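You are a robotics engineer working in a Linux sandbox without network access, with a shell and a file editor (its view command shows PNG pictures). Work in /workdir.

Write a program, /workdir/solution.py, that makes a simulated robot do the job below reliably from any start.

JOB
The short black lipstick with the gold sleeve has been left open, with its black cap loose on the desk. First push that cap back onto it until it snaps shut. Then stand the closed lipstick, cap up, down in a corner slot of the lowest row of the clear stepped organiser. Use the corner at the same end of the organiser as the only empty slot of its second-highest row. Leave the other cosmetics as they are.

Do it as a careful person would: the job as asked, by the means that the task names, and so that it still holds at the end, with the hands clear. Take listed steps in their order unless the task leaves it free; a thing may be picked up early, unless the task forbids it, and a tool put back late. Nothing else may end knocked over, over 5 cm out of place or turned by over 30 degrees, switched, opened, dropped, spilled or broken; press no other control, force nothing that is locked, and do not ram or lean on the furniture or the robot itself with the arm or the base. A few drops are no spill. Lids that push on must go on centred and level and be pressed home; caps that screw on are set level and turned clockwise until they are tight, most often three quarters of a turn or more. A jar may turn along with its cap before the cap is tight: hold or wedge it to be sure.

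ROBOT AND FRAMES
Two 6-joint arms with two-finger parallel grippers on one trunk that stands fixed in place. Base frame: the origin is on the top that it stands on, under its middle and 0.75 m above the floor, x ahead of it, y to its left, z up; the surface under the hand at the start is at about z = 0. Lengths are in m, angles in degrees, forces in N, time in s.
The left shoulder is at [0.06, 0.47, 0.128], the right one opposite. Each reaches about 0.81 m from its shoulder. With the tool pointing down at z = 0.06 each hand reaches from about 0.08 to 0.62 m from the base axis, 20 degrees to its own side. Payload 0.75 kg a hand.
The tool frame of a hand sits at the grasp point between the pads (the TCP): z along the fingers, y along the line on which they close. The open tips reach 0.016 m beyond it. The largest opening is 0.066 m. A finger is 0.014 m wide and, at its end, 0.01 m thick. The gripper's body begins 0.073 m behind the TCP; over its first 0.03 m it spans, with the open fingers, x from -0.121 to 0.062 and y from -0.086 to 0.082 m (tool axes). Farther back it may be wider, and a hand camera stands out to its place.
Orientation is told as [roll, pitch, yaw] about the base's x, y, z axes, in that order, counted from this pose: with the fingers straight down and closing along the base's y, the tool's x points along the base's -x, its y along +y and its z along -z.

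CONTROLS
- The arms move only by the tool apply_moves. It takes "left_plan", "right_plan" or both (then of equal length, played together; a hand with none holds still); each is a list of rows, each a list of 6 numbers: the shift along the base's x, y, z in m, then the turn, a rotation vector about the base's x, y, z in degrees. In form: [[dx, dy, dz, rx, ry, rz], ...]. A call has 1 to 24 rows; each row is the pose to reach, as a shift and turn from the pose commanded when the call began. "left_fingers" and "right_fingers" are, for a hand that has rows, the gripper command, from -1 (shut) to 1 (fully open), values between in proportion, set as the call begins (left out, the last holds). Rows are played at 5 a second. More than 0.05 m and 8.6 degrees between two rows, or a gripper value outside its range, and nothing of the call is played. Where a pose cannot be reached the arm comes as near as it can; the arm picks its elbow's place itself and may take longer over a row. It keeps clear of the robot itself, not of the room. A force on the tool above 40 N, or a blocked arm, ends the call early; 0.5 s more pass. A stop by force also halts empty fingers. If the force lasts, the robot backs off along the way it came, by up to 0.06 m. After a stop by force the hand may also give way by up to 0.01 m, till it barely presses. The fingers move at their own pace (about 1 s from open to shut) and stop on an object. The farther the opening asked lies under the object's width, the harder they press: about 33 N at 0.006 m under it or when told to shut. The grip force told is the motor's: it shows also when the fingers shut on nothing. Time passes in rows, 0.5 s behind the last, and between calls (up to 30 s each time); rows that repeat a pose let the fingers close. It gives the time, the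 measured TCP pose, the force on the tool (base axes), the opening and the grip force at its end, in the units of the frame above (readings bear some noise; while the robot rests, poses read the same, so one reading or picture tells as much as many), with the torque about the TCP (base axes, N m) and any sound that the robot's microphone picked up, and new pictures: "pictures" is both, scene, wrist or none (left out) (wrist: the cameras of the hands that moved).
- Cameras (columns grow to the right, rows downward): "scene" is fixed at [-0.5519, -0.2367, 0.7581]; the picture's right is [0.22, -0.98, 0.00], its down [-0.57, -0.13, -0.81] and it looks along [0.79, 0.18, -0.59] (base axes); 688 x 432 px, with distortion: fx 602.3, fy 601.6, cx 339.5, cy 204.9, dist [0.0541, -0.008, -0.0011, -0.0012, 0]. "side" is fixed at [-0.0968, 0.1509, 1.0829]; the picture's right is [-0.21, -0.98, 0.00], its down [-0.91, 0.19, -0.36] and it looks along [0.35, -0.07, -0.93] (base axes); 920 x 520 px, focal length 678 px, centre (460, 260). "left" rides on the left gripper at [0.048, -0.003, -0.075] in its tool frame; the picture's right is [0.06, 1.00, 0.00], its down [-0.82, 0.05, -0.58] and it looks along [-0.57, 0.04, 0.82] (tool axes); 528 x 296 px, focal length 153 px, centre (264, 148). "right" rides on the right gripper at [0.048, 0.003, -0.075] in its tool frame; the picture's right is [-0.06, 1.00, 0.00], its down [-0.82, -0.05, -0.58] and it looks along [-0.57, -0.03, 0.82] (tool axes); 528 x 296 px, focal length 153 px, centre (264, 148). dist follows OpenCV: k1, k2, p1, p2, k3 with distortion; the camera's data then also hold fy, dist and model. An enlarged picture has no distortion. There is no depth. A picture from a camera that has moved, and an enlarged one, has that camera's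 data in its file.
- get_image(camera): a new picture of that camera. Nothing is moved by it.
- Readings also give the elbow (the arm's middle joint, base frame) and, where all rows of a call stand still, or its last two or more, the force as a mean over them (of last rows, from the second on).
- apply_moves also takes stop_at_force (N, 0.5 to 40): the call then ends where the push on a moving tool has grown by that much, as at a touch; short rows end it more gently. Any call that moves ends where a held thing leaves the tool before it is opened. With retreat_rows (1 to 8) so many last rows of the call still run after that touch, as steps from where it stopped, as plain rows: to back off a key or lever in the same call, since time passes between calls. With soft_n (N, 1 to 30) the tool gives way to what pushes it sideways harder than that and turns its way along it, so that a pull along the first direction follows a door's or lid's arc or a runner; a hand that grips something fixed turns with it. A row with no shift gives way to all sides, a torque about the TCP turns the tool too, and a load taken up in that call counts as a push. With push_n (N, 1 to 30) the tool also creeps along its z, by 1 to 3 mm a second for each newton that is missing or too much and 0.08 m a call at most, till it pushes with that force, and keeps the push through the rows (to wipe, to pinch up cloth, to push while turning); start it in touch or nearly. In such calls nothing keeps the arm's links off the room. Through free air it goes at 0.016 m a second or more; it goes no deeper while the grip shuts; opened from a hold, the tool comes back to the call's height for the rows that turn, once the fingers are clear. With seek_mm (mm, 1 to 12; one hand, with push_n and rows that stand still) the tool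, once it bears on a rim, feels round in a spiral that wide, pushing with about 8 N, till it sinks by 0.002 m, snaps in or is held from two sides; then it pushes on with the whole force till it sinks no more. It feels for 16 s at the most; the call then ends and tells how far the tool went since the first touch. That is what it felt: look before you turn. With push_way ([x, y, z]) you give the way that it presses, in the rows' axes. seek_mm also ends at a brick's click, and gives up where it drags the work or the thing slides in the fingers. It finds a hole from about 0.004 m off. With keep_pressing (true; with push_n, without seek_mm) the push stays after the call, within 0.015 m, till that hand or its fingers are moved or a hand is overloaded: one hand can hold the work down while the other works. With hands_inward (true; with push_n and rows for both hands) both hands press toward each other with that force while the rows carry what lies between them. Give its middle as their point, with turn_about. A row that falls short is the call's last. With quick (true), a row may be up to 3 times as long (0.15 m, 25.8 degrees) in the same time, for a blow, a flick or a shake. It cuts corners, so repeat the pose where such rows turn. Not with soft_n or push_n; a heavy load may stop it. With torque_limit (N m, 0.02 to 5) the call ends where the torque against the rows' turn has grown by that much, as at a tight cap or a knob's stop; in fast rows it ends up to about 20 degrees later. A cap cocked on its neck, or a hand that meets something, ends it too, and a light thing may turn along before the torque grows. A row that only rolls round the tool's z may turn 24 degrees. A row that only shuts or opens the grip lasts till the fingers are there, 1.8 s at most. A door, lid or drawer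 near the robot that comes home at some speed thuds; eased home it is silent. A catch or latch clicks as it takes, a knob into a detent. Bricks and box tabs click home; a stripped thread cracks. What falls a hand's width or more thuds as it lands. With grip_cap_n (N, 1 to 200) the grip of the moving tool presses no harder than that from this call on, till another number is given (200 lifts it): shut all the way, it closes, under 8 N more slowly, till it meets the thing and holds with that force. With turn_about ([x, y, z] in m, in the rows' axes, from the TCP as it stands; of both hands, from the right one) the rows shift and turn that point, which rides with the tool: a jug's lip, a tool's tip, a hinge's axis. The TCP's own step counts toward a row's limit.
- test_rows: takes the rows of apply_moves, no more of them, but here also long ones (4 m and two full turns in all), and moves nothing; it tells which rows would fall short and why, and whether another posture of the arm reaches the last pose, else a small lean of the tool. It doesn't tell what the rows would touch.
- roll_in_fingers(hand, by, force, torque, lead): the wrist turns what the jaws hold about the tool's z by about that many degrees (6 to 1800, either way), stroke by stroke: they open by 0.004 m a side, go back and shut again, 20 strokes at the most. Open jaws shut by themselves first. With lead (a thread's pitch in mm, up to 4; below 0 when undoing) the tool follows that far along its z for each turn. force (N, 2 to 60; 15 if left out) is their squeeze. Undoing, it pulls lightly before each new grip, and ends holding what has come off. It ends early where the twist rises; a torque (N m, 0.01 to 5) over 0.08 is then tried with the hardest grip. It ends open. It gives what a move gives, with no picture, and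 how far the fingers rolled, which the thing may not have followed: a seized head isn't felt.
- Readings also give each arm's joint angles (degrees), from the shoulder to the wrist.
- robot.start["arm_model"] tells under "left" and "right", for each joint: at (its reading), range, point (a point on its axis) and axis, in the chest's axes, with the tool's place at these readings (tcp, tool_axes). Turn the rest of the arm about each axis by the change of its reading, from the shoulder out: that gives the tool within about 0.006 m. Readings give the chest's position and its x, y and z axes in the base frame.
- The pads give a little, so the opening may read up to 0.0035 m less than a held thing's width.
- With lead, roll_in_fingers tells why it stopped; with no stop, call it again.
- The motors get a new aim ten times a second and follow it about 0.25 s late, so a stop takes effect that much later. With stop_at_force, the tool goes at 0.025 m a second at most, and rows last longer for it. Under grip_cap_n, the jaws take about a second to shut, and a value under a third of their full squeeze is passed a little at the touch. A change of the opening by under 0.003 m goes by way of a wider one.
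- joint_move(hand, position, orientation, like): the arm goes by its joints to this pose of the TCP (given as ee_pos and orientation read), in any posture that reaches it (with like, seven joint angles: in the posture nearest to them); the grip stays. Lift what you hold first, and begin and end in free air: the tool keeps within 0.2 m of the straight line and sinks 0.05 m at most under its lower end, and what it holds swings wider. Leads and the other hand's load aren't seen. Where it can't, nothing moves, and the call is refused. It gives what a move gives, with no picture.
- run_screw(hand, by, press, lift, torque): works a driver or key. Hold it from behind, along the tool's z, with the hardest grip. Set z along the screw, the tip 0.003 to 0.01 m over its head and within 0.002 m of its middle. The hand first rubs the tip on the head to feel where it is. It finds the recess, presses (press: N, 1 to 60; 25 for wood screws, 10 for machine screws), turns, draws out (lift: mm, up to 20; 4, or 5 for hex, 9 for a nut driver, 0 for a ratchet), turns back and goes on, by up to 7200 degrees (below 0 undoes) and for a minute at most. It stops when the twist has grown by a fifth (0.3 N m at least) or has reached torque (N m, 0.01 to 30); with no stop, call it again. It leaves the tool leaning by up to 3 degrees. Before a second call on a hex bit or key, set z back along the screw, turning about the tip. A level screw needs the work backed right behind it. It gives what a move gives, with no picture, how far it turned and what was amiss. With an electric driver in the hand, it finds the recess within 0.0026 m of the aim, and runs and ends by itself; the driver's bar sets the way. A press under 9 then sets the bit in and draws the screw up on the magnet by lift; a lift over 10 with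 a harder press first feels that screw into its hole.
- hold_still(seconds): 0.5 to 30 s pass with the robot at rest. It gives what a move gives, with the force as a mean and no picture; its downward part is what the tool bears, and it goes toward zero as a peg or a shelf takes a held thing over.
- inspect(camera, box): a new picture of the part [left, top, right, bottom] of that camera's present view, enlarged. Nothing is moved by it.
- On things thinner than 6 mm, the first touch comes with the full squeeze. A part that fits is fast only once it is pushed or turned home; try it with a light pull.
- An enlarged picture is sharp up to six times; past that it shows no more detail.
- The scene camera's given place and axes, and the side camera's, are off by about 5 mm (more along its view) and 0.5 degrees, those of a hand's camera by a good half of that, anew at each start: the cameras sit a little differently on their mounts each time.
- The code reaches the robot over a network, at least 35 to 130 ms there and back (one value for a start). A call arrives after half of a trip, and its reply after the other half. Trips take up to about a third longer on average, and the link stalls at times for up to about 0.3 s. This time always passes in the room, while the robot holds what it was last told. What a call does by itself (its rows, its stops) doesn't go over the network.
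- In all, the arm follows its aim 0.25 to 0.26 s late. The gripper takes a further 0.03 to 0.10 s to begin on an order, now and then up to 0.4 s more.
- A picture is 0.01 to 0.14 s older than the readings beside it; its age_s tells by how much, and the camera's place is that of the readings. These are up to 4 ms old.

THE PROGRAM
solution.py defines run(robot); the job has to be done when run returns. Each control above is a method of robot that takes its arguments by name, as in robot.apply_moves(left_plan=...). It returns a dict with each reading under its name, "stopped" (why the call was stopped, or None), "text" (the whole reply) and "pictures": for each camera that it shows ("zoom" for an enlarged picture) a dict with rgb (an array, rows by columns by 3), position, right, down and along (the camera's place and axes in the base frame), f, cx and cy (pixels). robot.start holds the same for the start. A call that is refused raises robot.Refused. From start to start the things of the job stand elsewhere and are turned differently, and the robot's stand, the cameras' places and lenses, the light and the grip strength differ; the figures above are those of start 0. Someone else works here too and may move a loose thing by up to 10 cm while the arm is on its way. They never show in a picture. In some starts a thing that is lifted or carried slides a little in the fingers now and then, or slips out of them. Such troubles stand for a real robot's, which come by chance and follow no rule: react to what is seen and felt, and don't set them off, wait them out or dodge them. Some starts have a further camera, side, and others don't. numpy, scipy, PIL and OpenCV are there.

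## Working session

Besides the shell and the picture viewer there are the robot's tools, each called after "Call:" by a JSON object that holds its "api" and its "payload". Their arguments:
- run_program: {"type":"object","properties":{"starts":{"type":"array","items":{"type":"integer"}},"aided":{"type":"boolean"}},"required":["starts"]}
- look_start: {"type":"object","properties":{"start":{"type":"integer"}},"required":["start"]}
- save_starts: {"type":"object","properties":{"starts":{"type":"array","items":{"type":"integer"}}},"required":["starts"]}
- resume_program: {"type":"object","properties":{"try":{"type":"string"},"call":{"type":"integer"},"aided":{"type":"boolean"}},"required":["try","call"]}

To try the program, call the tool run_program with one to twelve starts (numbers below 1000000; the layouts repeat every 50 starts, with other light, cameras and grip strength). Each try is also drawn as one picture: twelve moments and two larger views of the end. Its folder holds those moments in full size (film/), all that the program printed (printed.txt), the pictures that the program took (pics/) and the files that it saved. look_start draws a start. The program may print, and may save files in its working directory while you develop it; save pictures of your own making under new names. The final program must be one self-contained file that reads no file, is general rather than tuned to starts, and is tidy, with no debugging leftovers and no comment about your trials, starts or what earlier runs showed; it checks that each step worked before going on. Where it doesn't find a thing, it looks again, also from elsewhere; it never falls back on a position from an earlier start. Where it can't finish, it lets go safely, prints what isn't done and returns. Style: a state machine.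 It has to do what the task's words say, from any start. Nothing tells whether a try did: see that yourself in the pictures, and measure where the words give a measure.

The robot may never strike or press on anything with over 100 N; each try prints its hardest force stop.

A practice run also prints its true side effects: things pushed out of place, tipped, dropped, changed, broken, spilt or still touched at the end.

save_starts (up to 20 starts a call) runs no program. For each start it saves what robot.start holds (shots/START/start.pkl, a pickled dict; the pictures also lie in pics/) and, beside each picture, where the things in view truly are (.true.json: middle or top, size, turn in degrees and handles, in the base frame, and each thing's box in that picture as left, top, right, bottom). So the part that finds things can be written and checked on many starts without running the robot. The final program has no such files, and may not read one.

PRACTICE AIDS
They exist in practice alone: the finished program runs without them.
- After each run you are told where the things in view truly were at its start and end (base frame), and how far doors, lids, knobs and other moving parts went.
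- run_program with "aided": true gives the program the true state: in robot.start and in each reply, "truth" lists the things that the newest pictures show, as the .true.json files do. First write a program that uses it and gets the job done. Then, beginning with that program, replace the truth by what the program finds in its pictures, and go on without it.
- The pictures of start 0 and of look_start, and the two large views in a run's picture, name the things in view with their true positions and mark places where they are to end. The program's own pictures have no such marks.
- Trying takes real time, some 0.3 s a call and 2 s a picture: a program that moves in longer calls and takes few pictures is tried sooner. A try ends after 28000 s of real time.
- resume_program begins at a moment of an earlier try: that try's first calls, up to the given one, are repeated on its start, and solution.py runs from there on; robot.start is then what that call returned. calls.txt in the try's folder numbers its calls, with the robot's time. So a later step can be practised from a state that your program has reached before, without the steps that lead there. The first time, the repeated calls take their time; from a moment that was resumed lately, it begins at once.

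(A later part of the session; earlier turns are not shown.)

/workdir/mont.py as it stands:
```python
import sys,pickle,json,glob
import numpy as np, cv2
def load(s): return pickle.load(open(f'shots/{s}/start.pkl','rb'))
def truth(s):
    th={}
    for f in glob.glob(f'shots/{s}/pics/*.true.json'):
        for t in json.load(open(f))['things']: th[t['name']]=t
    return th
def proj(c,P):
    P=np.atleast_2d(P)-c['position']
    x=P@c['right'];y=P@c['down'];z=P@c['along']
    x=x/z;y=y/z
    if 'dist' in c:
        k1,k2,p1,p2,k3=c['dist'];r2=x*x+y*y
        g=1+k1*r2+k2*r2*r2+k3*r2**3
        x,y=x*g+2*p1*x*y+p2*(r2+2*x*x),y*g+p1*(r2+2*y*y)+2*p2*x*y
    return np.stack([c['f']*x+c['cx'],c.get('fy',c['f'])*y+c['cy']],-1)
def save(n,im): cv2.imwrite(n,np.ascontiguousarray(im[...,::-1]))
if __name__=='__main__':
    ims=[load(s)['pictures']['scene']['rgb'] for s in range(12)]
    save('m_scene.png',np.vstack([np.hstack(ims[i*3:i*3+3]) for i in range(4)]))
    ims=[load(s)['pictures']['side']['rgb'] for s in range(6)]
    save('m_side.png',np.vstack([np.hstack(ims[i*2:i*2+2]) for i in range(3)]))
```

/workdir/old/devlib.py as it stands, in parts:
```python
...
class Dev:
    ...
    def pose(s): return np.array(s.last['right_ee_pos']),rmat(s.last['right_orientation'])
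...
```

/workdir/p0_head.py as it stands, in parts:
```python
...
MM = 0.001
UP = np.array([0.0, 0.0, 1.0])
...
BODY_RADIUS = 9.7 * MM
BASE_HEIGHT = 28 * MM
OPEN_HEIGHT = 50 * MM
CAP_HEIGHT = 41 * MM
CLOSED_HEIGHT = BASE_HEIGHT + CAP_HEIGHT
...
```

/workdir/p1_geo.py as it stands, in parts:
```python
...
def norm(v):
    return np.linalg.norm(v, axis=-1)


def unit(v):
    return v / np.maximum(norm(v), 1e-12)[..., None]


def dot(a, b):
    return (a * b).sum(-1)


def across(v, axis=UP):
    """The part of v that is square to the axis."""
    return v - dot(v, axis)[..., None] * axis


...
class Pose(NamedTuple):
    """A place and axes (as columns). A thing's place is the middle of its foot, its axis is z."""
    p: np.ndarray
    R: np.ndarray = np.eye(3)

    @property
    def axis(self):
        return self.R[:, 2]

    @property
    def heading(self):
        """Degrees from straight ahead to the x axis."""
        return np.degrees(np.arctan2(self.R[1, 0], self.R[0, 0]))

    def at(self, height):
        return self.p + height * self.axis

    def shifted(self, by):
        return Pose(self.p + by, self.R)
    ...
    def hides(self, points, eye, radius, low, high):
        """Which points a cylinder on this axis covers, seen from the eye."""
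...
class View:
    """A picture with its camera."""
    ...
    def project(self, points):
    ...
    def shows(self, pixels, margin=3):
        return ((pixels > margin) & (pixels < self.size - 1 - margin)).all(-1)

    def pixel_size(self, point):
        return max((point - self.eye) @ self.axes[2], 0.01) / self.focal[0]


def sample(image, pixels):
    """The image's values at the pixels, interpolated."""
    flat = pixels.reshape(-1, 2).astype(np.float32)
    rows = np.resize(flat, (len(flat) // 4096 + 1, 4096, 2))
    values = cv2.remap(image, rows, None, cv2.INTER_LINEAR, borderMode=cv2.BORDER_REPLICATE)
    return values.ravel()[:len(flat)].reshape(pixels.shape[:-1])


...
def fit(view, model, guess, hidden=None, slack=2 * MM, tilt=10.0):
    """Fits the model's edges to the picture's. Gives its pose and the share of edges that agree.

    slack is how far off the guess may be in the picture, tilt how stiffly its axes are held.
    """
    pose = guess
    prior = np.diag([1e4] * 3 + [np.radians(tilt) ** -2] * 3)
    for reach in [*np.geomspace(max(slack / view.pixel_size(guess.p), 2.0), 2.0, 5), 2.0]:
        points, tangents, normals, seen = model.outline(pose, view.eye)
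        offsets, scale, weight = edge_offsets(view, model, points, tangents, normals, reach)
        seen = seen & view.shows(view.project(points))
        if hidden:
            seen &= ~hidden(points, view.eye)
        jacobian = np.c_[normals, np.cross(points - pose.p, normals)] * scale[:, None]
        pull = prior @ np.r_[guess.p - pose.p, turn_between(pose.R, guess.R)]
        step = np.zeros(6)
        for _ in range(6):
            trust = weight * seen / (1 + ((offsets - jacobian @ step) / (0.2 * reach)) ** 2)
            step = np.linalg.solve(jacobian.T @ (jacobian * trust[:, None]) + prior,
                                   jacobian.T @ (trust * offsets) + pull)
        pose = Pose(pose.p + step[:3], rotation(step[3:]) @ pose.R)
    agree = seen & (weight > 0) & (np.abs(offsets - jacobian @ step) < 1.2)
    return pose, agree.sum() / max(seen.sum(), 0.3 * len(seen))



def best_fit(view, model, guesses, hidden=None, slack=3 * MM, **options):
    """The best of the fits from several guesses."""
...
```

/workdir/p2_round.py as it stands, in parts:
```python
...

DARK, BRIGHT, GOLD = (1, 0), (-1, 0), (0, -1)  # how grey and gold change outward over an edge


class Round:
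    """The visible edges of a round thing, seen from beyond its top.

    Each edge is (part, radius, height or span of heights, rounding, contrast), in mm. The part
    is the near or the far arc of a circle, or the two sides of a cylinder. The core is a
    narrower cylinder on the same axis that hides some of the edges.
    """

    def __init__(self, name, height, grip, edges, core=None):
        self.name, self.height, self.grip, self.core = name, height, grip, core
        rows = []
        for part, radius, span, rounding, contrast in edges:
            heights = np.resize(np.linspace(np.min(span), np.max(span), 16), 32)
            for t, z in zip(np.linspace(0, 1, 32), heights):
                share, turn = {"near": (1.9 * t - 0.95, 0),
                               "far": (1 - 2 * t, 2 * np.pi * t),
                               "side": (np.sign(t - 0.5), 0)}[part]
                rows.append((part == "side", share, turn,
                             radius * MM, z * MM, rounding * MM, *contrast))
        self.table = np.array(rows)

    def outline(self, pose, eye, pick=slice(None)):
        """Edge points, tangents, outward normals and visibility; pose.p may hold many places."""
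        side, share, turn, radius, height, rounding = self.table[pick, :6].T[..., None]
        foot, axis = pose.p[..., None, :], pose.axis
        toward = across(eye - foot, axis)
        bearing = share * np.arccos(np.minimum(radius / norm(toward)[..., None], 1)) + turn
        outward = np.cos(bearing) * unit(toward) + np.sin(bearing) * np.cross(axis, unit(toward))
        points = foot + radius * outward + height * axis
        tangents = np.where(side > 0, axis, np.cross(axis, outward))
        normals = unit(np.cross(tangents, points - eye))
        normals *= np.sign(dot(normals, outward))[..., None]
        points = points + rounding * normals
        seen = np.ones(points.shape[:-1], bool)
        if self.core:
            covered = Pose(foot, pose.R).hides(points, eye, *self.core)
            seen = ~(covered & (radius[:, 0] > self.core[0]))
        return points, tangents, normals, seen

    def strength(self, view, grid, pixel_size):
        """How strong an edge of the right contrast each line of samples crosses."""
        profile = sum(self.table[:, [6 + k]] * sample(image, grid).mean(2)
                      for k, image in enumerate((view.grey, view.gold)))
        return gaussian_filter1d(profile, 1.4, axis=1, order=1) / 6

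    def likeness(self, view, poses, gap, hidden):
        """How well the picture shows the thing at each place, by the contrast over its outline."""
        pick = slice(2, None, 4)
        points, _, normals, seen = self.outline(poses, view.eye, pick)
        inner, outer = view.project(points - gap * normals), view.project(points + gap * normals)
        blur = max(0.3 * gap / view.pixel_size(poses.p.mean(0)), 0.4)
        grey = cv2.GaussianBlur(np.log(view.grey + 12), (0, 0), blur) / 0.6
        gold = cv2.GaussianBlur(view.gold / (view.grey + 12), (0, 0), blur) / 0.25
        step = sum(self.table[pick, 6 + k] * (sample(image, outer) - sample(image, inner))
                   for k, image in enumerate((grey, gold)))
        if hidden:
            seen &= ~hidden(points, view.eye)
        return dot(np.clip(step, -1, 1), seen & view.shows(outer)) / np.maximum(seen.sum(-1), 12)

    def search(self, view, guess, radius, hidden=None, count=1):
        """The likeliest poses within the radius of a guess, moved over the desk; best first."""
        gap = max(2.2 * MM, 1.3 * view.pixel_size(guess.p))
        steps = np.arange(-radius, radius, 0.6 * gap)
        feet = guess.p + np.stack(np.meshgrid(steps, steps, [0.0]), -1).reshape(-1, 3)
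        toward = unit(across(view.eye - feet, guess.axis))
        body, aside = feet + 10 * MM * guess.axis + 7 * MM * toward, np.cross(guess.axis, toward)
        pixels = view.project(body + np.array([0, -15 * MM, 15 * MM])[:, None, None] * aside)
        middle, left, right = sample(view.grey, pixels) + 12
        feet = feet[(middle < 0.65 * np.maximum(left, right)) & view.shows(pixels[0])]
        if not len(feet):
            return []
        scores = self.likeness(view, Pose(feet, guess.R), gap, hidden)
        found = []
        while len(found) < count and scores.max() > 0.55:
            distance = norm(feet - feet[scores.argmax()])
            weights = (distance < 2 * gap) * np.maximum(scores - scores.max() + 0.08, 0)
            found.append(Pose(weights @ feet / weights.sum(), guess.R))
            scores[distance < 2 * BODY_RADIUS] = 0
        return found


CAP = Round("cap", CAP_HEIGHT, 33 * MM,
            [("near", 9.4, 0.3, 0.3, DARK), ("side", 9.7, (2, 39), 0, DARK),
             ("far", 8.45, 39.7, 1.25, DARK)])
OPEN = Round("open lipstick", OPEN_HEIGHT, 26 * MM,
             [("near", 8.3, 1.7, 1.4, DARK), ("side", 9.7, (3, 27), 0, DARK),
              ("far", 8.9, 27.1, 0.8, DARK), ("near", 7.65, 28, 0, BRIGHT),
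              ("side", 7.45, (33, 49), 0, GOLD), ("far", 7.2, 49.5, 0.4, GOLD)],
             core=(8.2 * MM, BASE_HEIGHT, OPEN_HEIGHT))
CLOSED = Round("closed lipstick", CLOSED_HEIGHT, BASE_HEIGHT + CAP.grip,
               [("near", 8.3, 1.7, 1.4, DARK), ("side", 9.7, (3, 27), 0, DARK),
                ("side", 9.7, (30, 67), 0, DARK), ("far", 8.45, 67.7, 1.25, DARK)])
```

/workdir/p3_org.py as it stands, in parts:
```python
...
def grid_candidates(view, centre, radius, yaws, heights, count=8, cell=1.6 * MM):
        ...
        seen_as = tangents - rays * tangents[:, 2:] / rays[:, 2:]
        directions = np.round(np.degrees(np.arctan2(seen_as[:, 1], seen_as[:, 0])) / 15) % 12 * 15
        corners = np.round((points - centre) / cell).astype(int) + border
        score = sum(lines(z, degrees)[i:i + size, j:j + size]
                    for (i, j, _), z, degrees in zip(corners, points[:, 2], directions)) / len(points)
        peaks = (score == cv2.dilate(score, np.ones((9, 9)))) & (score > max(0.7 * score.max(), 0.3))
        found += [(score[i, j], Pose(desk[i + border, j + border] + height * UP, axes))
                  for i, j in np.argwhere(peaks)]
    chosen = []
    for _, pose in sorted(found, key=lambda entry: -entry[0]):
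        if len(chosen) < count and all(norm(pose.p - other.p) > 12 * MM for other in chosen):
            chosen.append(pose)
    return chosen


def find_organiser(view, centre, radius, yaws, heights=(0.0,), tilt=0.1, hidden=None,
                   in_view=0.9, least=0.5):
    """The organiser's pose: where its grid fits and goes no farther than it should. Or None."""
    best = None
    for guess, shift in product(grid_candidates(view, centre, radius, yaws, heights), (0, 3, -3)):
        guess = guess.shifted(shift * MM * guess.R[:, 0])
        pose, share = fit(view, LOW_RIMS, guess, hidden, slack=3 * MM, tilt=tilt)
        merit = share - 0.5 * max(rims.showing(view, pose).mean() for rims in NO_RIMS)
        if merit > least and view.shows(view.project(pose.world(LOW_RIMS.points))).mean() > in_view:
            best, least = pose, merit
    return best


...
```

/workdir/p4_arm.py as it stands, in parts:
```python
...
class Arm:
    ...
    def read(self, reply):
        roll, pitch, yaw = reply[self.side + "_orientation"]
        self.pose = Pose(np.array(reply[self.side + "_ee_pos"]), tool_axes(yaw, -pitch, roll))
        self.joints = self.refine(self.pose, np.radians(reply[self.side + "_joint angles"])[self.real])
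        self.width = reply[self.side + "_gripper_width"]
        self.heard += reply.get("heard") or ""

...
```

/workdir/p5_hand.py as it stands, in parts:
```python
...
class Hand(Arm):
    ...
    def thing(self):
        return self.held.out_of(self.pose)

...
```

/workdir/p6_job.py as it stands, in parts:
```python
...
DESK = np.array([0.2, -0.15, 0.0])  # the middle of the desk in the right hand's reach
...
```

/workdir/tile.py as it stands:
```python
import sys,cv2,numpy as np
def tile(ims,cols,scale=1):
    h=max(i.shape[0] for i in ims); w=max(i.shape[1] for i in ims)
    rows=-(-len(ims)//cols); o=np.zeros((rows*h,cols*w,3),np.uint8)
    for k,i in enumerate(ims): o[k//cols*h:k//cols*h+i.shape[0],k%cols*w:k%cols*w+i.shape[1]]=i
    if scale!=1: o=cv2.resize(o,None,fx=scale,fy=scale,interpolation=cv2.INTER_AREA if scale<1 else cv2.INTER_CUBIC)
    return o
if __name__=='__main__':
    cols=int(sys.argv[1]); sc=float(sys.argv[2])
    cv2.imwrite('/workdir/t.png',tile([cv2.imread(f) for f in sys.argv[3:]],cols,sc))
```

```bash
cd /workdir && cat pv.py | head -30; for s in 174 175 176 177 178 179; do grep -h -E "FORCED|HEARD" runs/030_start$s/notes.txt; done; python3 pv.py 030_start175 30 60 | tail -22
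```

```text
import sys,pickle,cv2,numpy as np
from tile import tile
d=sys.argv[1]; L=pickle.load(open(f'runs/{d}/log.pkl','rb')); ims=[]
a,b=int(sys.argv[2]),int(sys.argv[3])
for i in range(a,b+1):
    n,k,o=L[i]
    print(i,n,'t=%.1f'%o.get('time',0),np.round(np.array(o.get('right_ee_pos',[0]))*1000,1),o.get('right_orientation'),o.get('right_mean force') or o.get('right_wrist_force'),o.get('heard'),o.get('stopped'))
    for c,p in (o.get('pictures') or {}).items():
        im=cv2.resize(np.asarray(p['rgb'])[...,::-1],(528,296)); cv2.putText(im,'#%d %s'%(i,k.get('camera')),(4,16),0,.5,(0,255,255)); ims.append(im)
if ims: cv2.imwrite('t.png',tile(ims,3))
#30 t=36 FORCED DROP take_cap [ 0.1 -0.1  0.1]
#29 t=46 HEARD thud
#30 t=48 FORCED DROP bring_cap [ 0.1 -0.2  0.1]
#50 t=68 HEARD snap
#53 t=74 FORCED DROP press [ 0.2 -0.3  0.1]
#53 t=80 HEARD snap
#59 t=88 FORCED DROP carry [ 0.1 -0.3  0.2]
#22 t=35 FORCED DROP take_cap [ 0.1 -0.   0.1]
#52 t=75 HEARD snap
#58 t=84 FORCED DROP carry [ 0.1 -0.1  0.2]
39 get_image t=0.0 [0] None None None None
40 test_rows t=0.0 [0] None None None None
41 apply_moves t=73.2 [147.2 -88.3 115.5] [0.0, 0.1, -7.6] [-4.0, -14.8, -1.6] None None
42 apply_moves t=74.2 [147.4 -88.5 115.7] [-0.1, 0.2, -7.7] [-2.7, -9.0, -5.1] None None
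43 inspect t=0.0 [0] None None None None
44 test_rows t=0.0 [0] None None None None
45 apply_moves t=77.0 [100.1 -80.1 120.2] [-0.1, -24.9, -7.9] [-0.2, 1.4, -1.3] None None
46 inspect t=0.0 [0] None None None None
47 test_rows t=0.0 [0] None None None None
48 apply_moves t=82.9 [117.3 -50.4 115.3] [-1.5, 0.4, 77.0] [-2.8, -15.4, -1.8] None None
49 apply_moves t=84.9 [117.8 -48.1 114.8] [-0.1, 0.1, 82.1] [-0.6, -6.0, -4.4] None None
50 inspect t=0.0 [0] None None None None
51 test_rows t=0.0 [0] None None None None
52 apply_moves t=88.2 [111.6 -94.4 122.5] [-0.1, -25.5, 82.3] [-0.7, 4.6, -0.6] None None
53 inspect t=0.0 [0] None None None None
54 test_rows t=0.0 [0] None None None None
55 apply_moves t=94.1 [ 78.7 -78.3 114.5] [-0.1, 0.0, 172.0] [0.0, -14.7, -4.8] None None
56 apply_moves t=95.3 [ 78.5 -79.  114.8] [0.1, 0.0, 172.0] [0.5, 1.6, 0.4] None None
57 inspect t=0.0 [0] None None None None
58 test_rows t=0.0 [0] None None None None
59 apply_moves t=98.3 [125.1 -85.1 119.7] [0.0, -24.9, 172.2] [0.9, 1.6, -2.1] None None
60 inspect t=0.0 [0] None None None None
```

View /workdir/t.png

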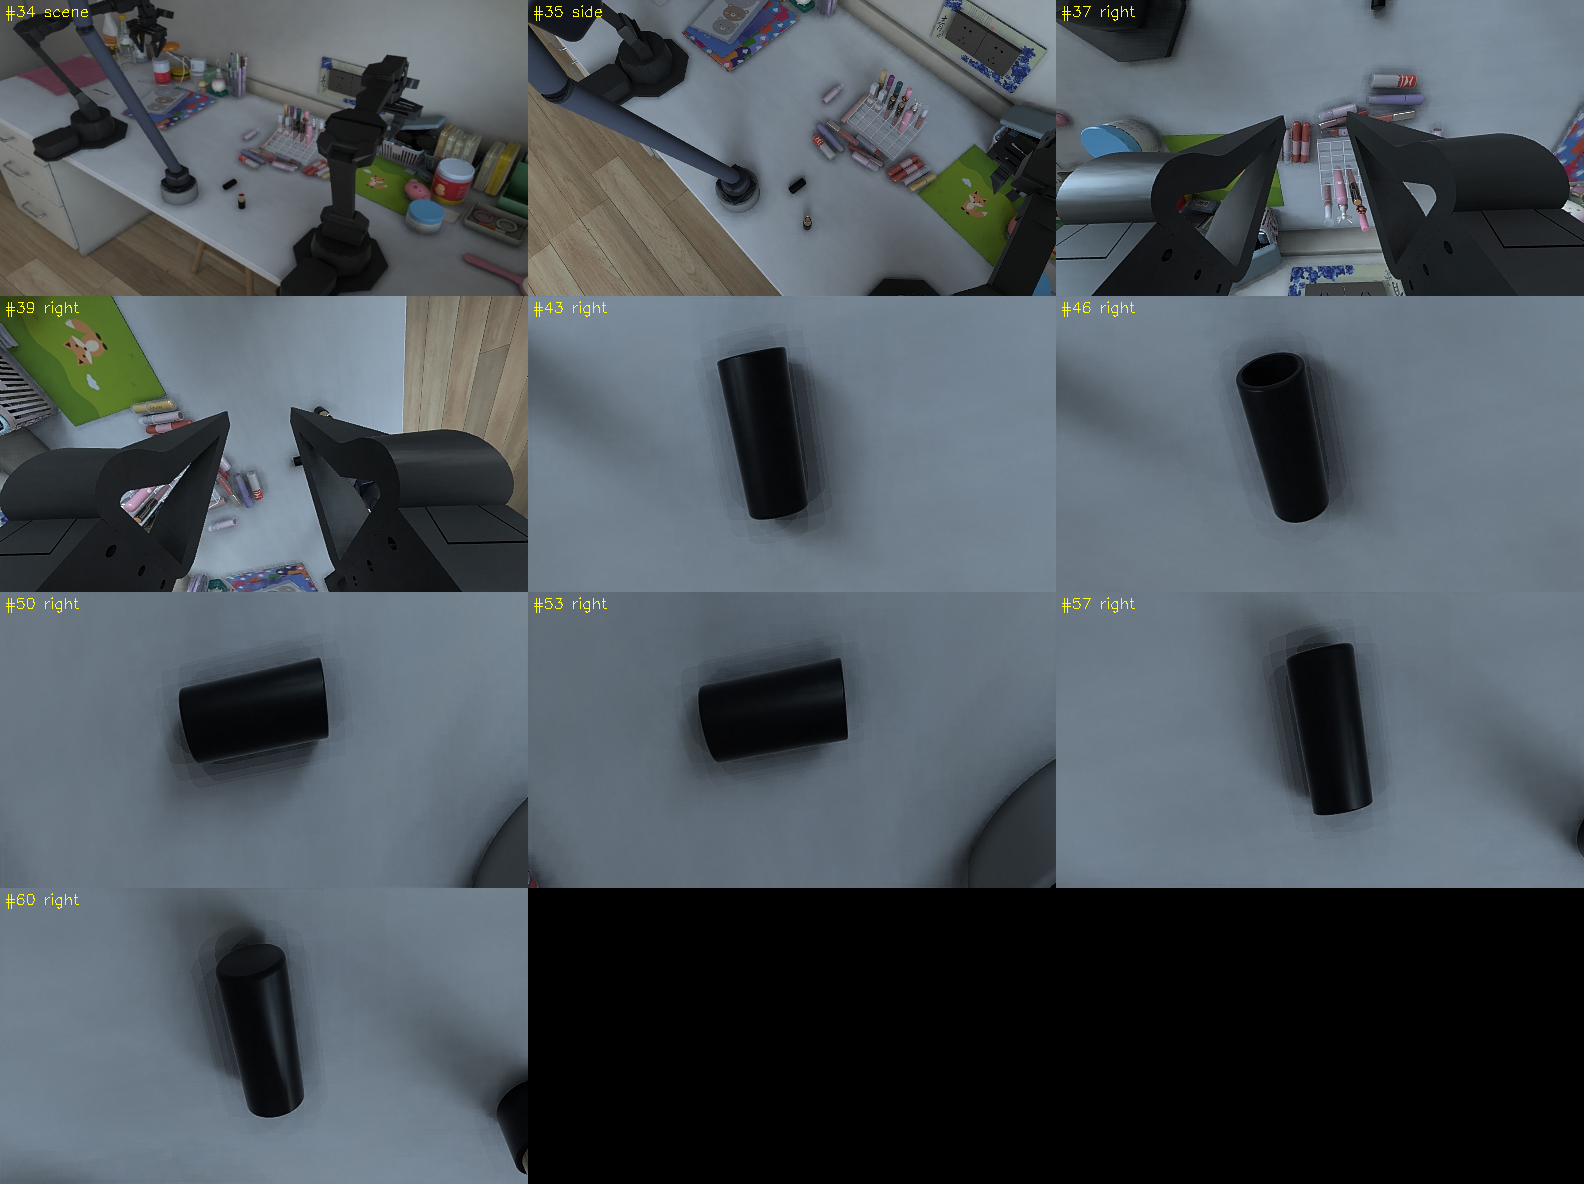

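```bash
cd /workdir && python3 pv.py 030_start178 20 31 >/dev/null; cp t.png t1.png;  python3 pv.py 030_start179 60 85 >/dev/null; python3 -c "
import cv2,numpy as np
a,b=cv2.imread('t1.png'),cv2.imread('t.png');cv2.imwrite('t.png',np.vstack([a[:592],b]))"
```

```text
(no output)
```

View /workdir/t.png

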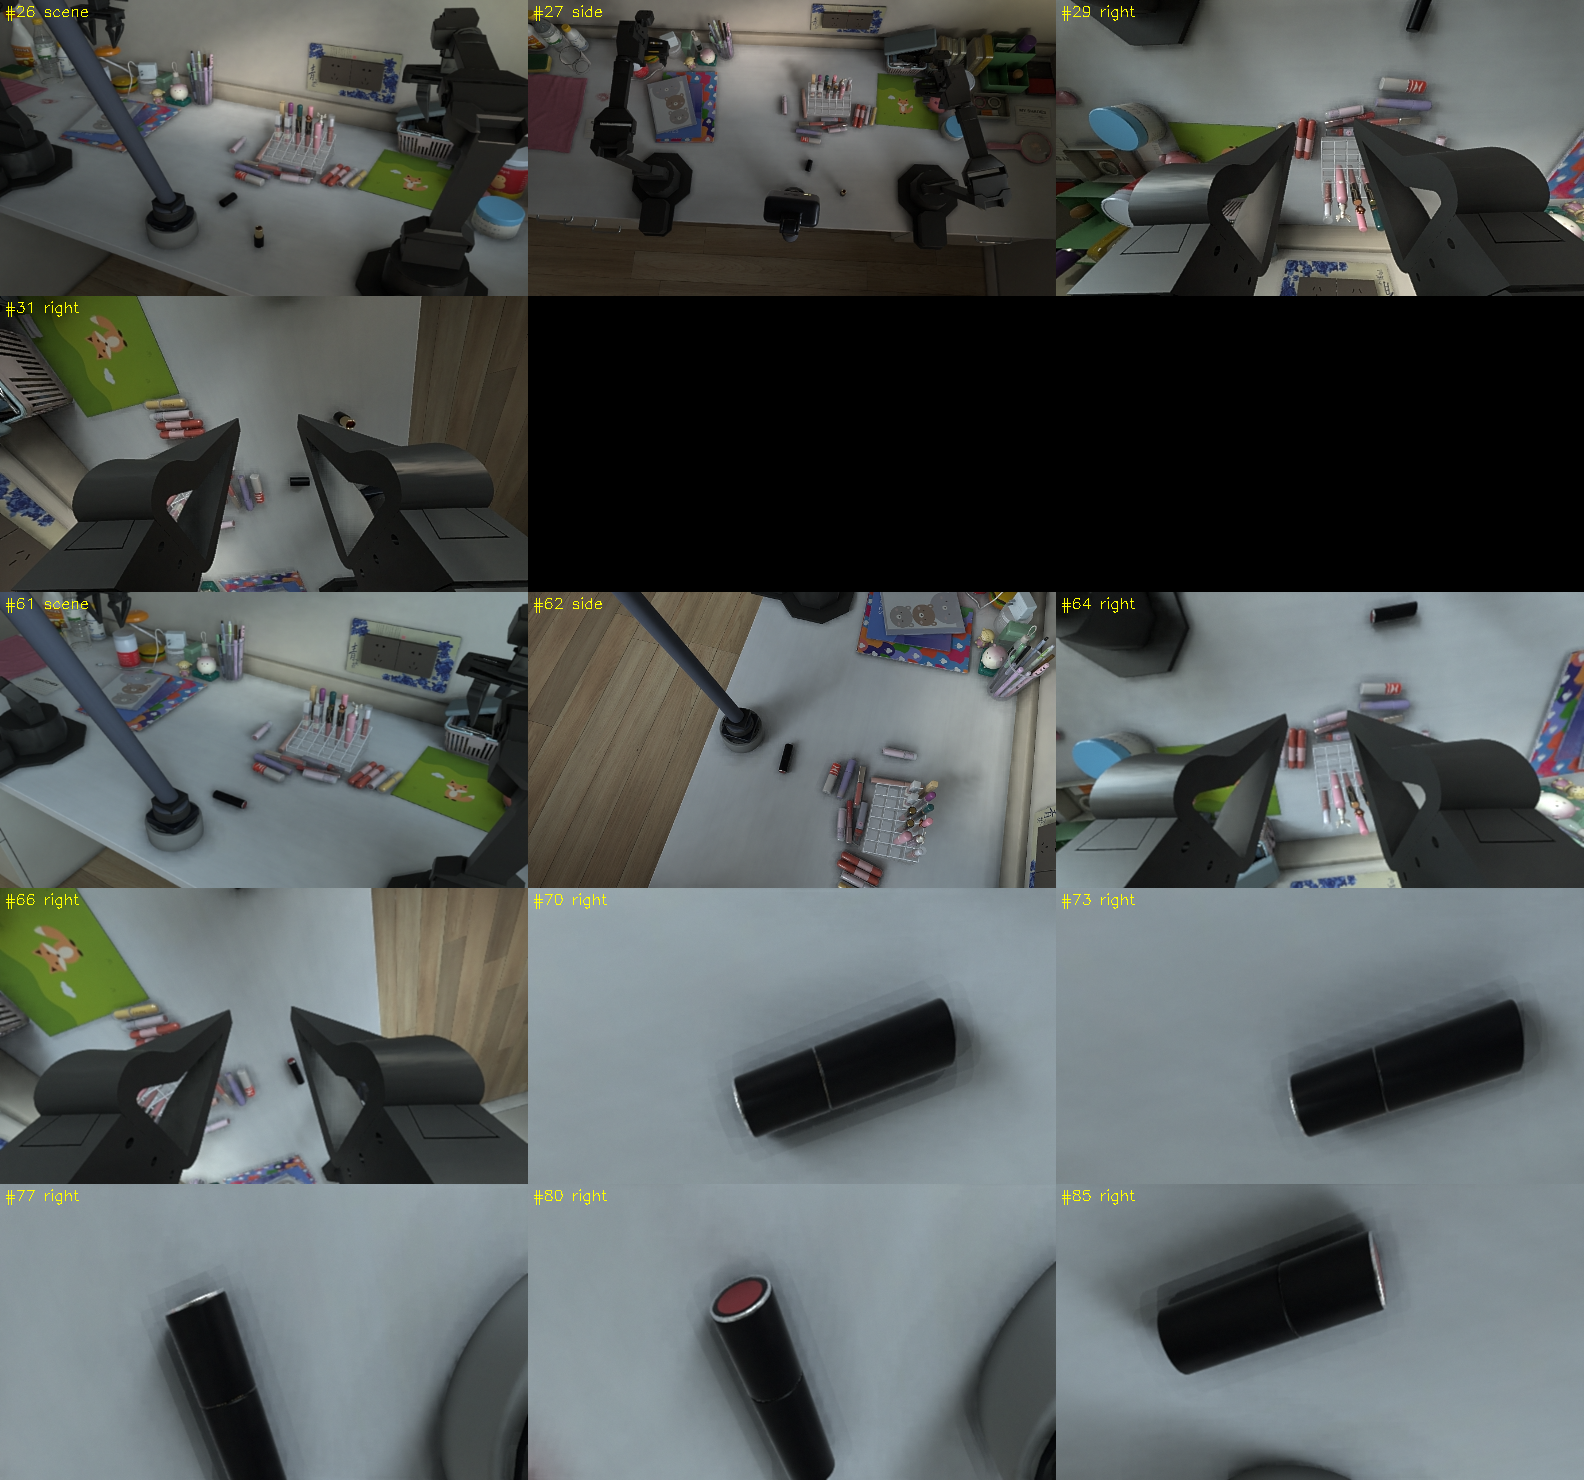

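```bash
cd /workdir && rm -rf keep2 && mkdir keep2 && cp p[0-9]_*.py dev.py keep2/ && cat lib.py && python3 - <<'E'
import re
s=open('p2_round.py').read()
a=s.index('DARK, BRIGHT'); b=s.index('    def strength(')
s=s[:a]+'''DARK, BRIGHT, GOLD = (1, 0), (-1, 0), (0, -1)  # how grey and gold change outward over an edge
FOOT, SIDE, TOP = -1, 0, 1


class Round:
    """The outline of a round thing.

    Each edge is (part, radius, height or span of heights, rounding, contrast), in mm. The part
    is a cylinder's side or the circle at one of its ends. Where the thing is made of several
    cylinders, the solids (radius, low, high) tell how each hides the edges of the others.
    """

    def __init__(self, name, height, grip, edges, solids=()):
        self.name, self.height, self.grip = name, height, grip
        self.solids = np.array(solids) * MM
        rows = []
        for part, radius, span, rounding, contrast in edges:
            heights = np.resize(np.linspace(np.min(span), np.max(span), 16), 32)
            rows += [(part, t, radius * MM, z * MM, rounding * MM, *contrast)
                     for t, z in zip(np.linspace(-1, 1, 32), heights)]
        self.table = np.array(rows)

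    def outline(self, pose, eye, pick=slice(None)):
        """Edge points, tangents, outward normals and visibility; pose.p may hold many places."""
        part, t, radius, height, rounding = self.table[pick, :5].T[..., None]
        foot, axis = pose.p[..., None, :], pose.axis
        toward = across(eye - foot, axis)
        grazing = np.arccos(np.minimum(radius / norm(toward)[..., None], 1))
        facing = part * (dot(eye - foot, axis)[..., None] - height) > 0
        bearing = np.where(facing, np.pi + t * (np.pi - grazing),
                           grazing * np.where(part == SIDE, np.sign(t), 0.95 * t))
        outward = np.cos(bearing) * unit(toward) + np.sin(bearing) * np.cross(axis, unit(toward))
        points = foot + radius * outward + height * axis
        tangents = np.where(part == SIDE, axis, np.cross(axis, outward))
        normals = unit(np.cross(tangents, points - eye))
        normals *= np.sign(dot(normals, outward + part * axis))[..., None]
        points = points + rounding * normals
        seen = np.ones(points.shape[:-1], bool)
        for width, low, high in self.solids:
            own = (low <= height[:, 0]) & (height[:, 0] <= high)
            seen &= own | ~Pose(foot, pose.R).hides(points, eye, width, low, high)
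        return points, tangents, normals, seen

'''+s[b:]
s=s.replace('self.table[:, [6 + k]]','self.table[:, [5 + k]]').replace('self.table[pick, 6 + k]','self.table[pick, 5 + k]')
a=s.index('CAP = Round(')
s=s[:a]+'''CAP = Round("cap", CAP_HEIGHT, 33 * MM,
            [(FOOT, 9.4, 0.3, 0.3, DARK), (SIDE, 9.7, (2, 39), 0, DARK),
             (TOP, 8.45, 39.7, 1.25, DARK)])
OPEN = Round("open lipstick", OPEN_HEIGHT, 26 * MM,
             [(FOOT, 8.3, 1.7, 1.4, DARK), (SIDE, 9.7, (3, 27), 0, DARK),
              (TOP, 8.9, 27.1, 0.8, DARK), (FOOT, 7.65, 28, 0, BRIGHT),
              (SIDE, 7.45, (33, 49), 0, GOLD), (TOP, 7.2, 49.5, 0.4, GOLD)],
             solids=[(10.2, 0, 27.5), (8.2, 28, 50)])
CLOSED = Round("closed lipstick", CLOSED_HEIGHT, BASE_HEIGHT + CAP.grip,
               [(FOOT, 8.3, 1.7, 1.4, DARK), (SIDE, 9.7, (3, 27), 0, DARK),
                (SIDE, 9.7, (30, 67), 0, DARK), (TOP, 8.45, 67.7, 1.25, DARK)])
'''
open('p2_round.py','w').write(s)
E
cat > l1.py <<'E'
from lib import *
import pickle
old={}
for f in ('p0_head','p1_geo','p2_round'): exec(open(f'keep2/{f}.py').read(),old)
eye=np.array([0.05,0.02,0.15])
for n in ('CAP','OPEN','CLOSED'):
    a=old[n].outline(Pose(np.zeros(3)),eye); b=globals()[n].outline(Pose(np.zeros(3)),eye)
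    print(n,[np.abs(x.astype(float)-y).max() for x,y in zip(a,b)])
E
python3 l1.py
```

```text
import glob
for _f in sorted(glob.glob('/workdir/p[0-9]_*.py')): exec(compile(open(_f).read(),_f,'exec'))
from mont import load,truth
from tile import tile
import pickle,time
np.set_printoptions(precision=2,suppress=True,linewidth=220)
CAP [np.float64(8.673617379884035e-18), np.float64(9.159339953157541e-16), np.float64(8.881784197001252e-16), np.float64(0.0)]
OPEN [np.float64(8.239936510889834e-18), np.float64(8.881784197001252e-16), np.float64(8.881784197001252e-16), np.float64(0.0)]
CLOSED [np.float64(9.107298248878237e-18), np.float64(9.159339953157541e-16), np.float64(9.159339953157541e-16), np.float64(0.0)]
```

```bash
cd /workdir && python3 - <<'E'
s=open('p1_geo.py').read()
s=s.replace('''    def at(self, height):
''','''    @property
    def stands(self):
        return self.axis[2] > 0.7

    def at(self, height):
''')
s=s.replace('''len(seen))



def best_fit''','''len(seen))


def best_fit''')
s=s.rstrip('\n')+'''


def best_apart(scored, count, distance, height=0.0):
    """The best of the scored poses that lie so far from each other at that height; best first."""
    chosen = []
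    for _, pose in sorted(scored, key=lambda entry: -entry[0]):
        if all(norm(pose.at(height) - other.at(height)) > distance for other in chosen):
            chosen.append(pose)
        if len(chosen) == count:
            break
    return chosen

'''
open('p1_geo.py','w').write(s)
s=open('p3_org.py').read()
a=s.index('    chosen = []\n'); b=s.index('def find_organiser')
s=s[:a]+'    return best_apart(found, count, 12 * MM)\n\n\n'+s[b:]
open('p3_org.py','w').write(s)
s=open('p2_round.py').read()
a=s.index('    def search('); b=s.index('CAP = Round(')
s=s[:a]+'''    def peaks(self, view, guess, radius, hidden):
        """Scored poses that the picture suggests, from the guess moved over the desk; best first."""
        gap = max(2.2 * MM, 1.3 * view.pixel_size(guess.p))
        steps = np.arange(-radius, radius, 0.6 * gap)
        feet = guess.p + np.stack(np.meshgrid(steps, steps, [0.0]), -1).reshape(-1, 3)
        toward = unit(across(view.eye - feet, guess.axis))
        body, aside = feet + 10 * MM * guess.axis + 7 * MM * toward, np.cross(guess.axis, toward)
        pixels = view.project(body + np.array([0, -15 * MM, 15 * MM])[:, None, None] * aside)
        middle, left, right = sample(view.grey, pixels) + 12
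        feet = feet[(middle < 0.65 * np.maximum(left, right)) & view.shows(pixels[0])]
        if not len(feet):
            return
        scores = self.likeness(view, Pose(feet, guess.R), gap, hidden)
        while scores.max() > 0.55:
            distance = norm(feet - feet[scores.argmax()])
            weights = (distance < 2 * gap) * np.maximum(scores - scores.max() + 0.08, 0)
            yield scores.max(), Pose(weights @ feet / weights.sum(), guess.R)
            scores[distance < 2 * BODY_RADIUS] = 0

    def search(self, view, guesses, radius, hidden=None, count=1):
        """The likeliest poses within the radius of the guesses; best first."""
        scored = [peak for guess in guesses for peak in self.peaks(view, guess, radius, hidden)]
        return best_apart(scored, count, BODY_RADIUS, self.height / 2)

    def attitudes(self, thing):
        """Two lists of guesses at the thing's place: standing, and lying in any direction."""
        place = thing.p if thing.stands else thing.at(self.height / 2) - BODY_RADIUS * UP
        lying = [Rotation.from_euler("yz", [90, heading], degrees=True).as_matrix()
                 for heading in range(0, 360, 12)]
        return [Pose(place)], [Pose(place + BODY_RADIUS * UP - self.height / 2 * axes[:, 2], axes)
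                               for axes in lying]


'''+s[b:]
open('p2_round.py','w').write(s)
E
cat > l2.py <<'E'
from lib import *
import sys
ims=[]
def draw(view,model,pose,txt):
    im=np.ascontiguousarray((255*(view.rgb[...,::-1]/255)**.6).astype(np.uint8))
    if pose:
        p,_,_,s=model.outline(pose,view.eye)
        for a in view.project(p)[s]: cv2.circle(im,(int(round(a[0])),int(round(a[1]))),0,(0,255,0),-1)
    im=cv2.resize(im,(528,296))[:,84:-84].copy(); cv2.putText(im,txt,(3,14),0,.45,(0,255,255)); ims.append(im)
for run,model,c in (('175',CAP,[.113,-.083,0]),('179',CLOSED,[.119,-.035,0]),('174',CAP,[.13,-.099,0])):
    L=pickle.load(open(f'runs/030_start{run}/log.pkl','rb'))
    last=max(i for i,(n,k,o) in enumerate(L) if n=='get_image' and k['camera']=='scene')
    for i,(n,k,o) in enumerate(L):
        if i<last or not o.get('pictures'): continue
        v=View(list(o['pictures'].values())[0]); t=time.time()
        if n=='get_image':
            r=[model.search(v,g,0.3,count=3) for g in model.attitudes(Pose(DESK))]
            print(run,i,k['camera'],[[tuple((p.at(model.height/2)[:2]*1000).round().astype(int).tolist()) for p in x] for x in r],'%.1fs'%(time.time()-t))
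        else:
            r=[best_fit(v,model,model.search(v,g,0.045,count=2)) for g in model.attitudes(Pose(np.array(c)))]
            print(run,i,[(p and ((p.at(model.height/2)*1000).round(),p.axis),round(s,2)) for p,s in r],'%.1fs'%(time.time()-t))
            p,s=max(r,key=lambda e:e[1]); draw(v,model,p,'%s #%d %.2f'%(run,i,s))
cv2.imwrite('t.png',tile(ims,4))
E
python3 l2.py
```

```text
175 34 scene [[(74, -168), (3, 46), (52, 3)], [(120, -86), (78, 64), (82, -162)]] 8.0s
175 35 side [[(66, -169), (461, -107), (462, -79)], [(116, -82), (470, -76), (463, -93)]] 10.6s
175 37 right [[(455, -113), (334, -114), (482, -106)], [(465, -110), (365, -251), (287, -274)]] 9.7s
175 39 right [[(487, -80), (446, -102), (100, 42)], [(493, -77), (463, -94), (97, 92)]] 8.2s
175 43 [((array([118., -91.,   5.]), array([0.24, 0.01, 0.97])), np.float64(0.39)), ((array([110., -91.,  10.]), array([ 1.  , -0.02, -0.01])), np.float64(1.0))] 0.4s
175 46 [((array([102., -92.,  16.]), array([0.03, 0.04, 1.  ])), np.float64(0.39)), ((array([112., -94.,   7.]), array([ 1.  , -0.03, -0.01])), np.float64(1.0))] 0.4s
175 50 [((array([107., -90.,  27.]), array([0.  , 0.02, 1.  ])), np.float64(0.45)), ((array([116., -91.,   9.]), array([ 1.  , -0.02, -0.  ])), np.float64(1.0))] 0.4s
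175 53 [(None, 0), ((array([119., -91.,   7.]), array([ 1.  , -0.03,  0.01])), np.float64(1.0))] 0.4s
175 57 [((array([125., -86.,  15.]), array([0.05, 0.04, 1.  ])), np.float64(0.41)), ((array([116., -85.,   8.]), array([ 1.  , -0.02, -0.  ])), np.float64(1.0))] 0.5s
175 60 [((array([110., -81.,   3.]), array([-0.38, -0.02,  0.93])), np.float64(0.5)), ((array([115., -81.,  10.]), array([ 1.  , -0.02, -0.03])), np.float64(1.0))] 0.4s
179 61 scene [[(499, -92), (499, -62), (472, -101)], [(122, -32), (498, -64), (498, -93)]] 13.9s
179 62 side [[(124, -26), (125, -53), (28, 34)], [(120, -35), (14, 21), (-10, -13)]] 10.8s
179 64 right [[(487, -118), (456, -124), (351, -111)], [(138, -67), (486, -118), (142, -54)]] 11.1s
179 66 right [[(133, -73), (131, -52), (105, 141)], [(131, -48), (239, -189), (129, -28)]] 11.5s
179 70 [((array([131., -58.,  37.]), array([-0.05,  0.  ,  1.  ])), np.float64(0.47)), ((array([133., -41.,   3.]), array([-0.12,  0.99, -0.04])), np.float64(0.82))] 0.8s
179 73 [(None, 0), ((array([133., -31.,  15.]), array([-0.12,  0.99, -0.04])), np.float64(1.0))] 0.9s
179 77 [((array([133., -57.,  42.]), array([-0.07,  0.02,  1.  ])), np.float64(0.69)), ((array([135., -32.,   2.]), array([-0.12,  0.99, -0.03])), np.float64(0.9))] 0.8s
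179 80 [(None, 0), ((array([129., -30.,   3.]), array([ 0.15, -0.99, -0.04])), np.float64(0.91))] 0.9s
179 85 [(None, 0), ((array([126., -39.,   4.]), array([ 0.1 , -0.99, -0.01])), np.float64(0.49))] 0.9s
174 34 scene [[(142, -93), (103, -310), (494, -174)], [(151, -93), (110, -311), (-61, -419)]] 11.0s
174 35 side [[(126, -94), (82, -308), (438, -178)], [(365, -301), (-20, -11), (478, -183)]] 17.0s
174 37 right [[(452, -194), (453, -163), (450, -221)], [(462, -192), (464, -160), (451, -201)]] 12.3s
174 39 right [[(123, -102), (67, -320), (76, 25)], [(123, -95), (77, 9), (74, 33)]] 11.8s
174 43 [((array([ 122., -104.,   30.]), array([0.  , 0.01, 1.  ])), np.float64(1.0)), ((array([121., -94.,  20.]), array([-0.14,  0.9 ,  0.42])), np.float64(0.32))] 0.4s
174 46 [((array([ 123., -112.,   23.]), array([0.04, 0.01, 1.  ])), np.float64(0.92)), ((array([ 131., -115.,   12.]), array([-0.85,  0.37,  0.38])), np.float64(0.49))] 0.5s
174 50 [((array([ 123., -112.,   30.]), array([-0.05,  0.01,  1.  ])), np.float64(1.0)), ((array([ 120., -101.,    9.]), array([-0.1 ,  0.95,  0.29])), np.float64(0.26))] 0.4s
174 53 [((array([ 125., -114.,   23.]), array([0.07, 0.01, 1.  ])), np.float64(0.97)), ((array([ 125., -114.,   15.]), array([ 0.28,  0.96, -0.1 ])), np.float64(0.55))] 0.5s
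174 57 [((array([ 128., -114.,   27.]), array([0.05, 0.01, 1.  ])), np.float64(1.0)), ((array([ 128., -104.,   19.]), array([0.08, 0.9 , 0.43])), np.float64(0.35))] 0.4s
174 60 [((array([ 129., -105.,   33.]), array([0.07, 0.  , 1.  ])), np.float64(0.92)), ((array([ 106., -102.,   -1.]), array([ 0.99, -0.14,  0.08])), np.float64(0.54))] 0.5s
```

```bash
cd /workdir && cat > l3.py <<'E'
from lib import *
for run,model,c,idx in (('175',CAP,[.113,-.083,0],(46,60)),('179',CLOSED,[.119,-.035,0],(80,))):
    L=pickle.load(open(f'runs/030_start{run}/log.pkl','rb'))
    for i in idx:
        v=View(list(L[i][2]['pictures'].values())[0])
        p,s=best_fit(v,model,model.search(v,model.attitudes(Pose(np.array(c)))[1],0.045,count=2))
        end=min((p.p,p.at(model.height)),key=lambda e:norm(e-v.eye))
        out=unit(end-p.at(model.height/2)); print(run,i,'cos',out@unit(v.eye-end))
        t=unit(across(v.eye-end,out)); a=np.cross(out,t); b=np.radians(np.arange(-120,121,10))[:,None]
        for r in np.arange(0,10.1,.5):
            px=v.project(end+r*MM*(np.cos(b)*t+np.sin(b)*a))
            print('  ',r,[round(float(np.median(sample(np.ascontiguousarray(v.rgb[...,k]),px)))) for k in range(3)],end='')
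        print()
E
python3 l3.py
```

```text
175 46 cos 0.38208477043890804
   0.0 [3, 3, 4]   0.5 [2, 3, 4]   1.0 [2, 3, 4]   1.5 [2, 3, 4]   2.0 [2, 2, 4]   2.5 [2, 2, 4]   3.0 [2, 3, 4]   3.5 [2, 3, 4]   4.0 [2, 3, 4]   4.5 [3, 3, 3]   5.0 [3, 3, 4]   5.5 [3, 3, 3]   6.0 [3, 4, 4]   6.5 [3, 4, 5]   7.0 [4, 5, 6]   7.5 [5, 6, 8]   8.0 [21, 24, 27]   8.5 [25, 29, 33]   9.0 [22, 26, 30]   9.5 [19, 22, 26]   10.0 [31, 35, 40]
175 60 cos 0.3482164970506952
   0.0 [19, 21, 23]   0.5 [19, 21, 23]   1.0 [19, 21, 23]   1.5 [19, 22, 24]   2.0 [18, 21, 24]   2.5 [18, 21, 23]   3.0 [18, 21, 23]   3.5 [18, 21, 23]   4.0 [18, 21, 23]   4.5 [18, 21, 23]   5.0 [19, 21, 23]   5.5 [18, 21, 23]   6.0 [18, 21, 23]   6.5 [18, 21, 23]   7.0 [19, 21, 23]   7.5 [19, 21, 23]   8.0 [19, 21, 24]   8.5 [18, 21, 24]   9.0 [16, 18, 20]   9.5 [15, 17, 21]   10.0 [17, 21, 24]
179 80 cos 0.3462211449008444
   0.0 [96, 46, 50]   0.5 [97, 47, 51]   1.0 [97, 46, 51]   1.5 [96, 46, 50]   2.0 [98, 46, 51]   2.5 [97, 47, 51]   3.0 [98, 47, 51]   3.5 [99, 47, 52]   4.0 [99, 47, 52]   4.5 [99, 47, 51]   5.0 [99, 47, 52]   5.5 [100, 47, 52]   6.0 [100, 47, 52]   6.5 [100, 48, 52]   7.0 [101, 47, 52]   7.5 [95, 46, 52]   8.0 [62, 46, 51]   8.5 [81, 48, 53]   9.0 [93, 48, 54]   9.5 [99, 58, 62]   10.0 [98, 108, 114]
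```

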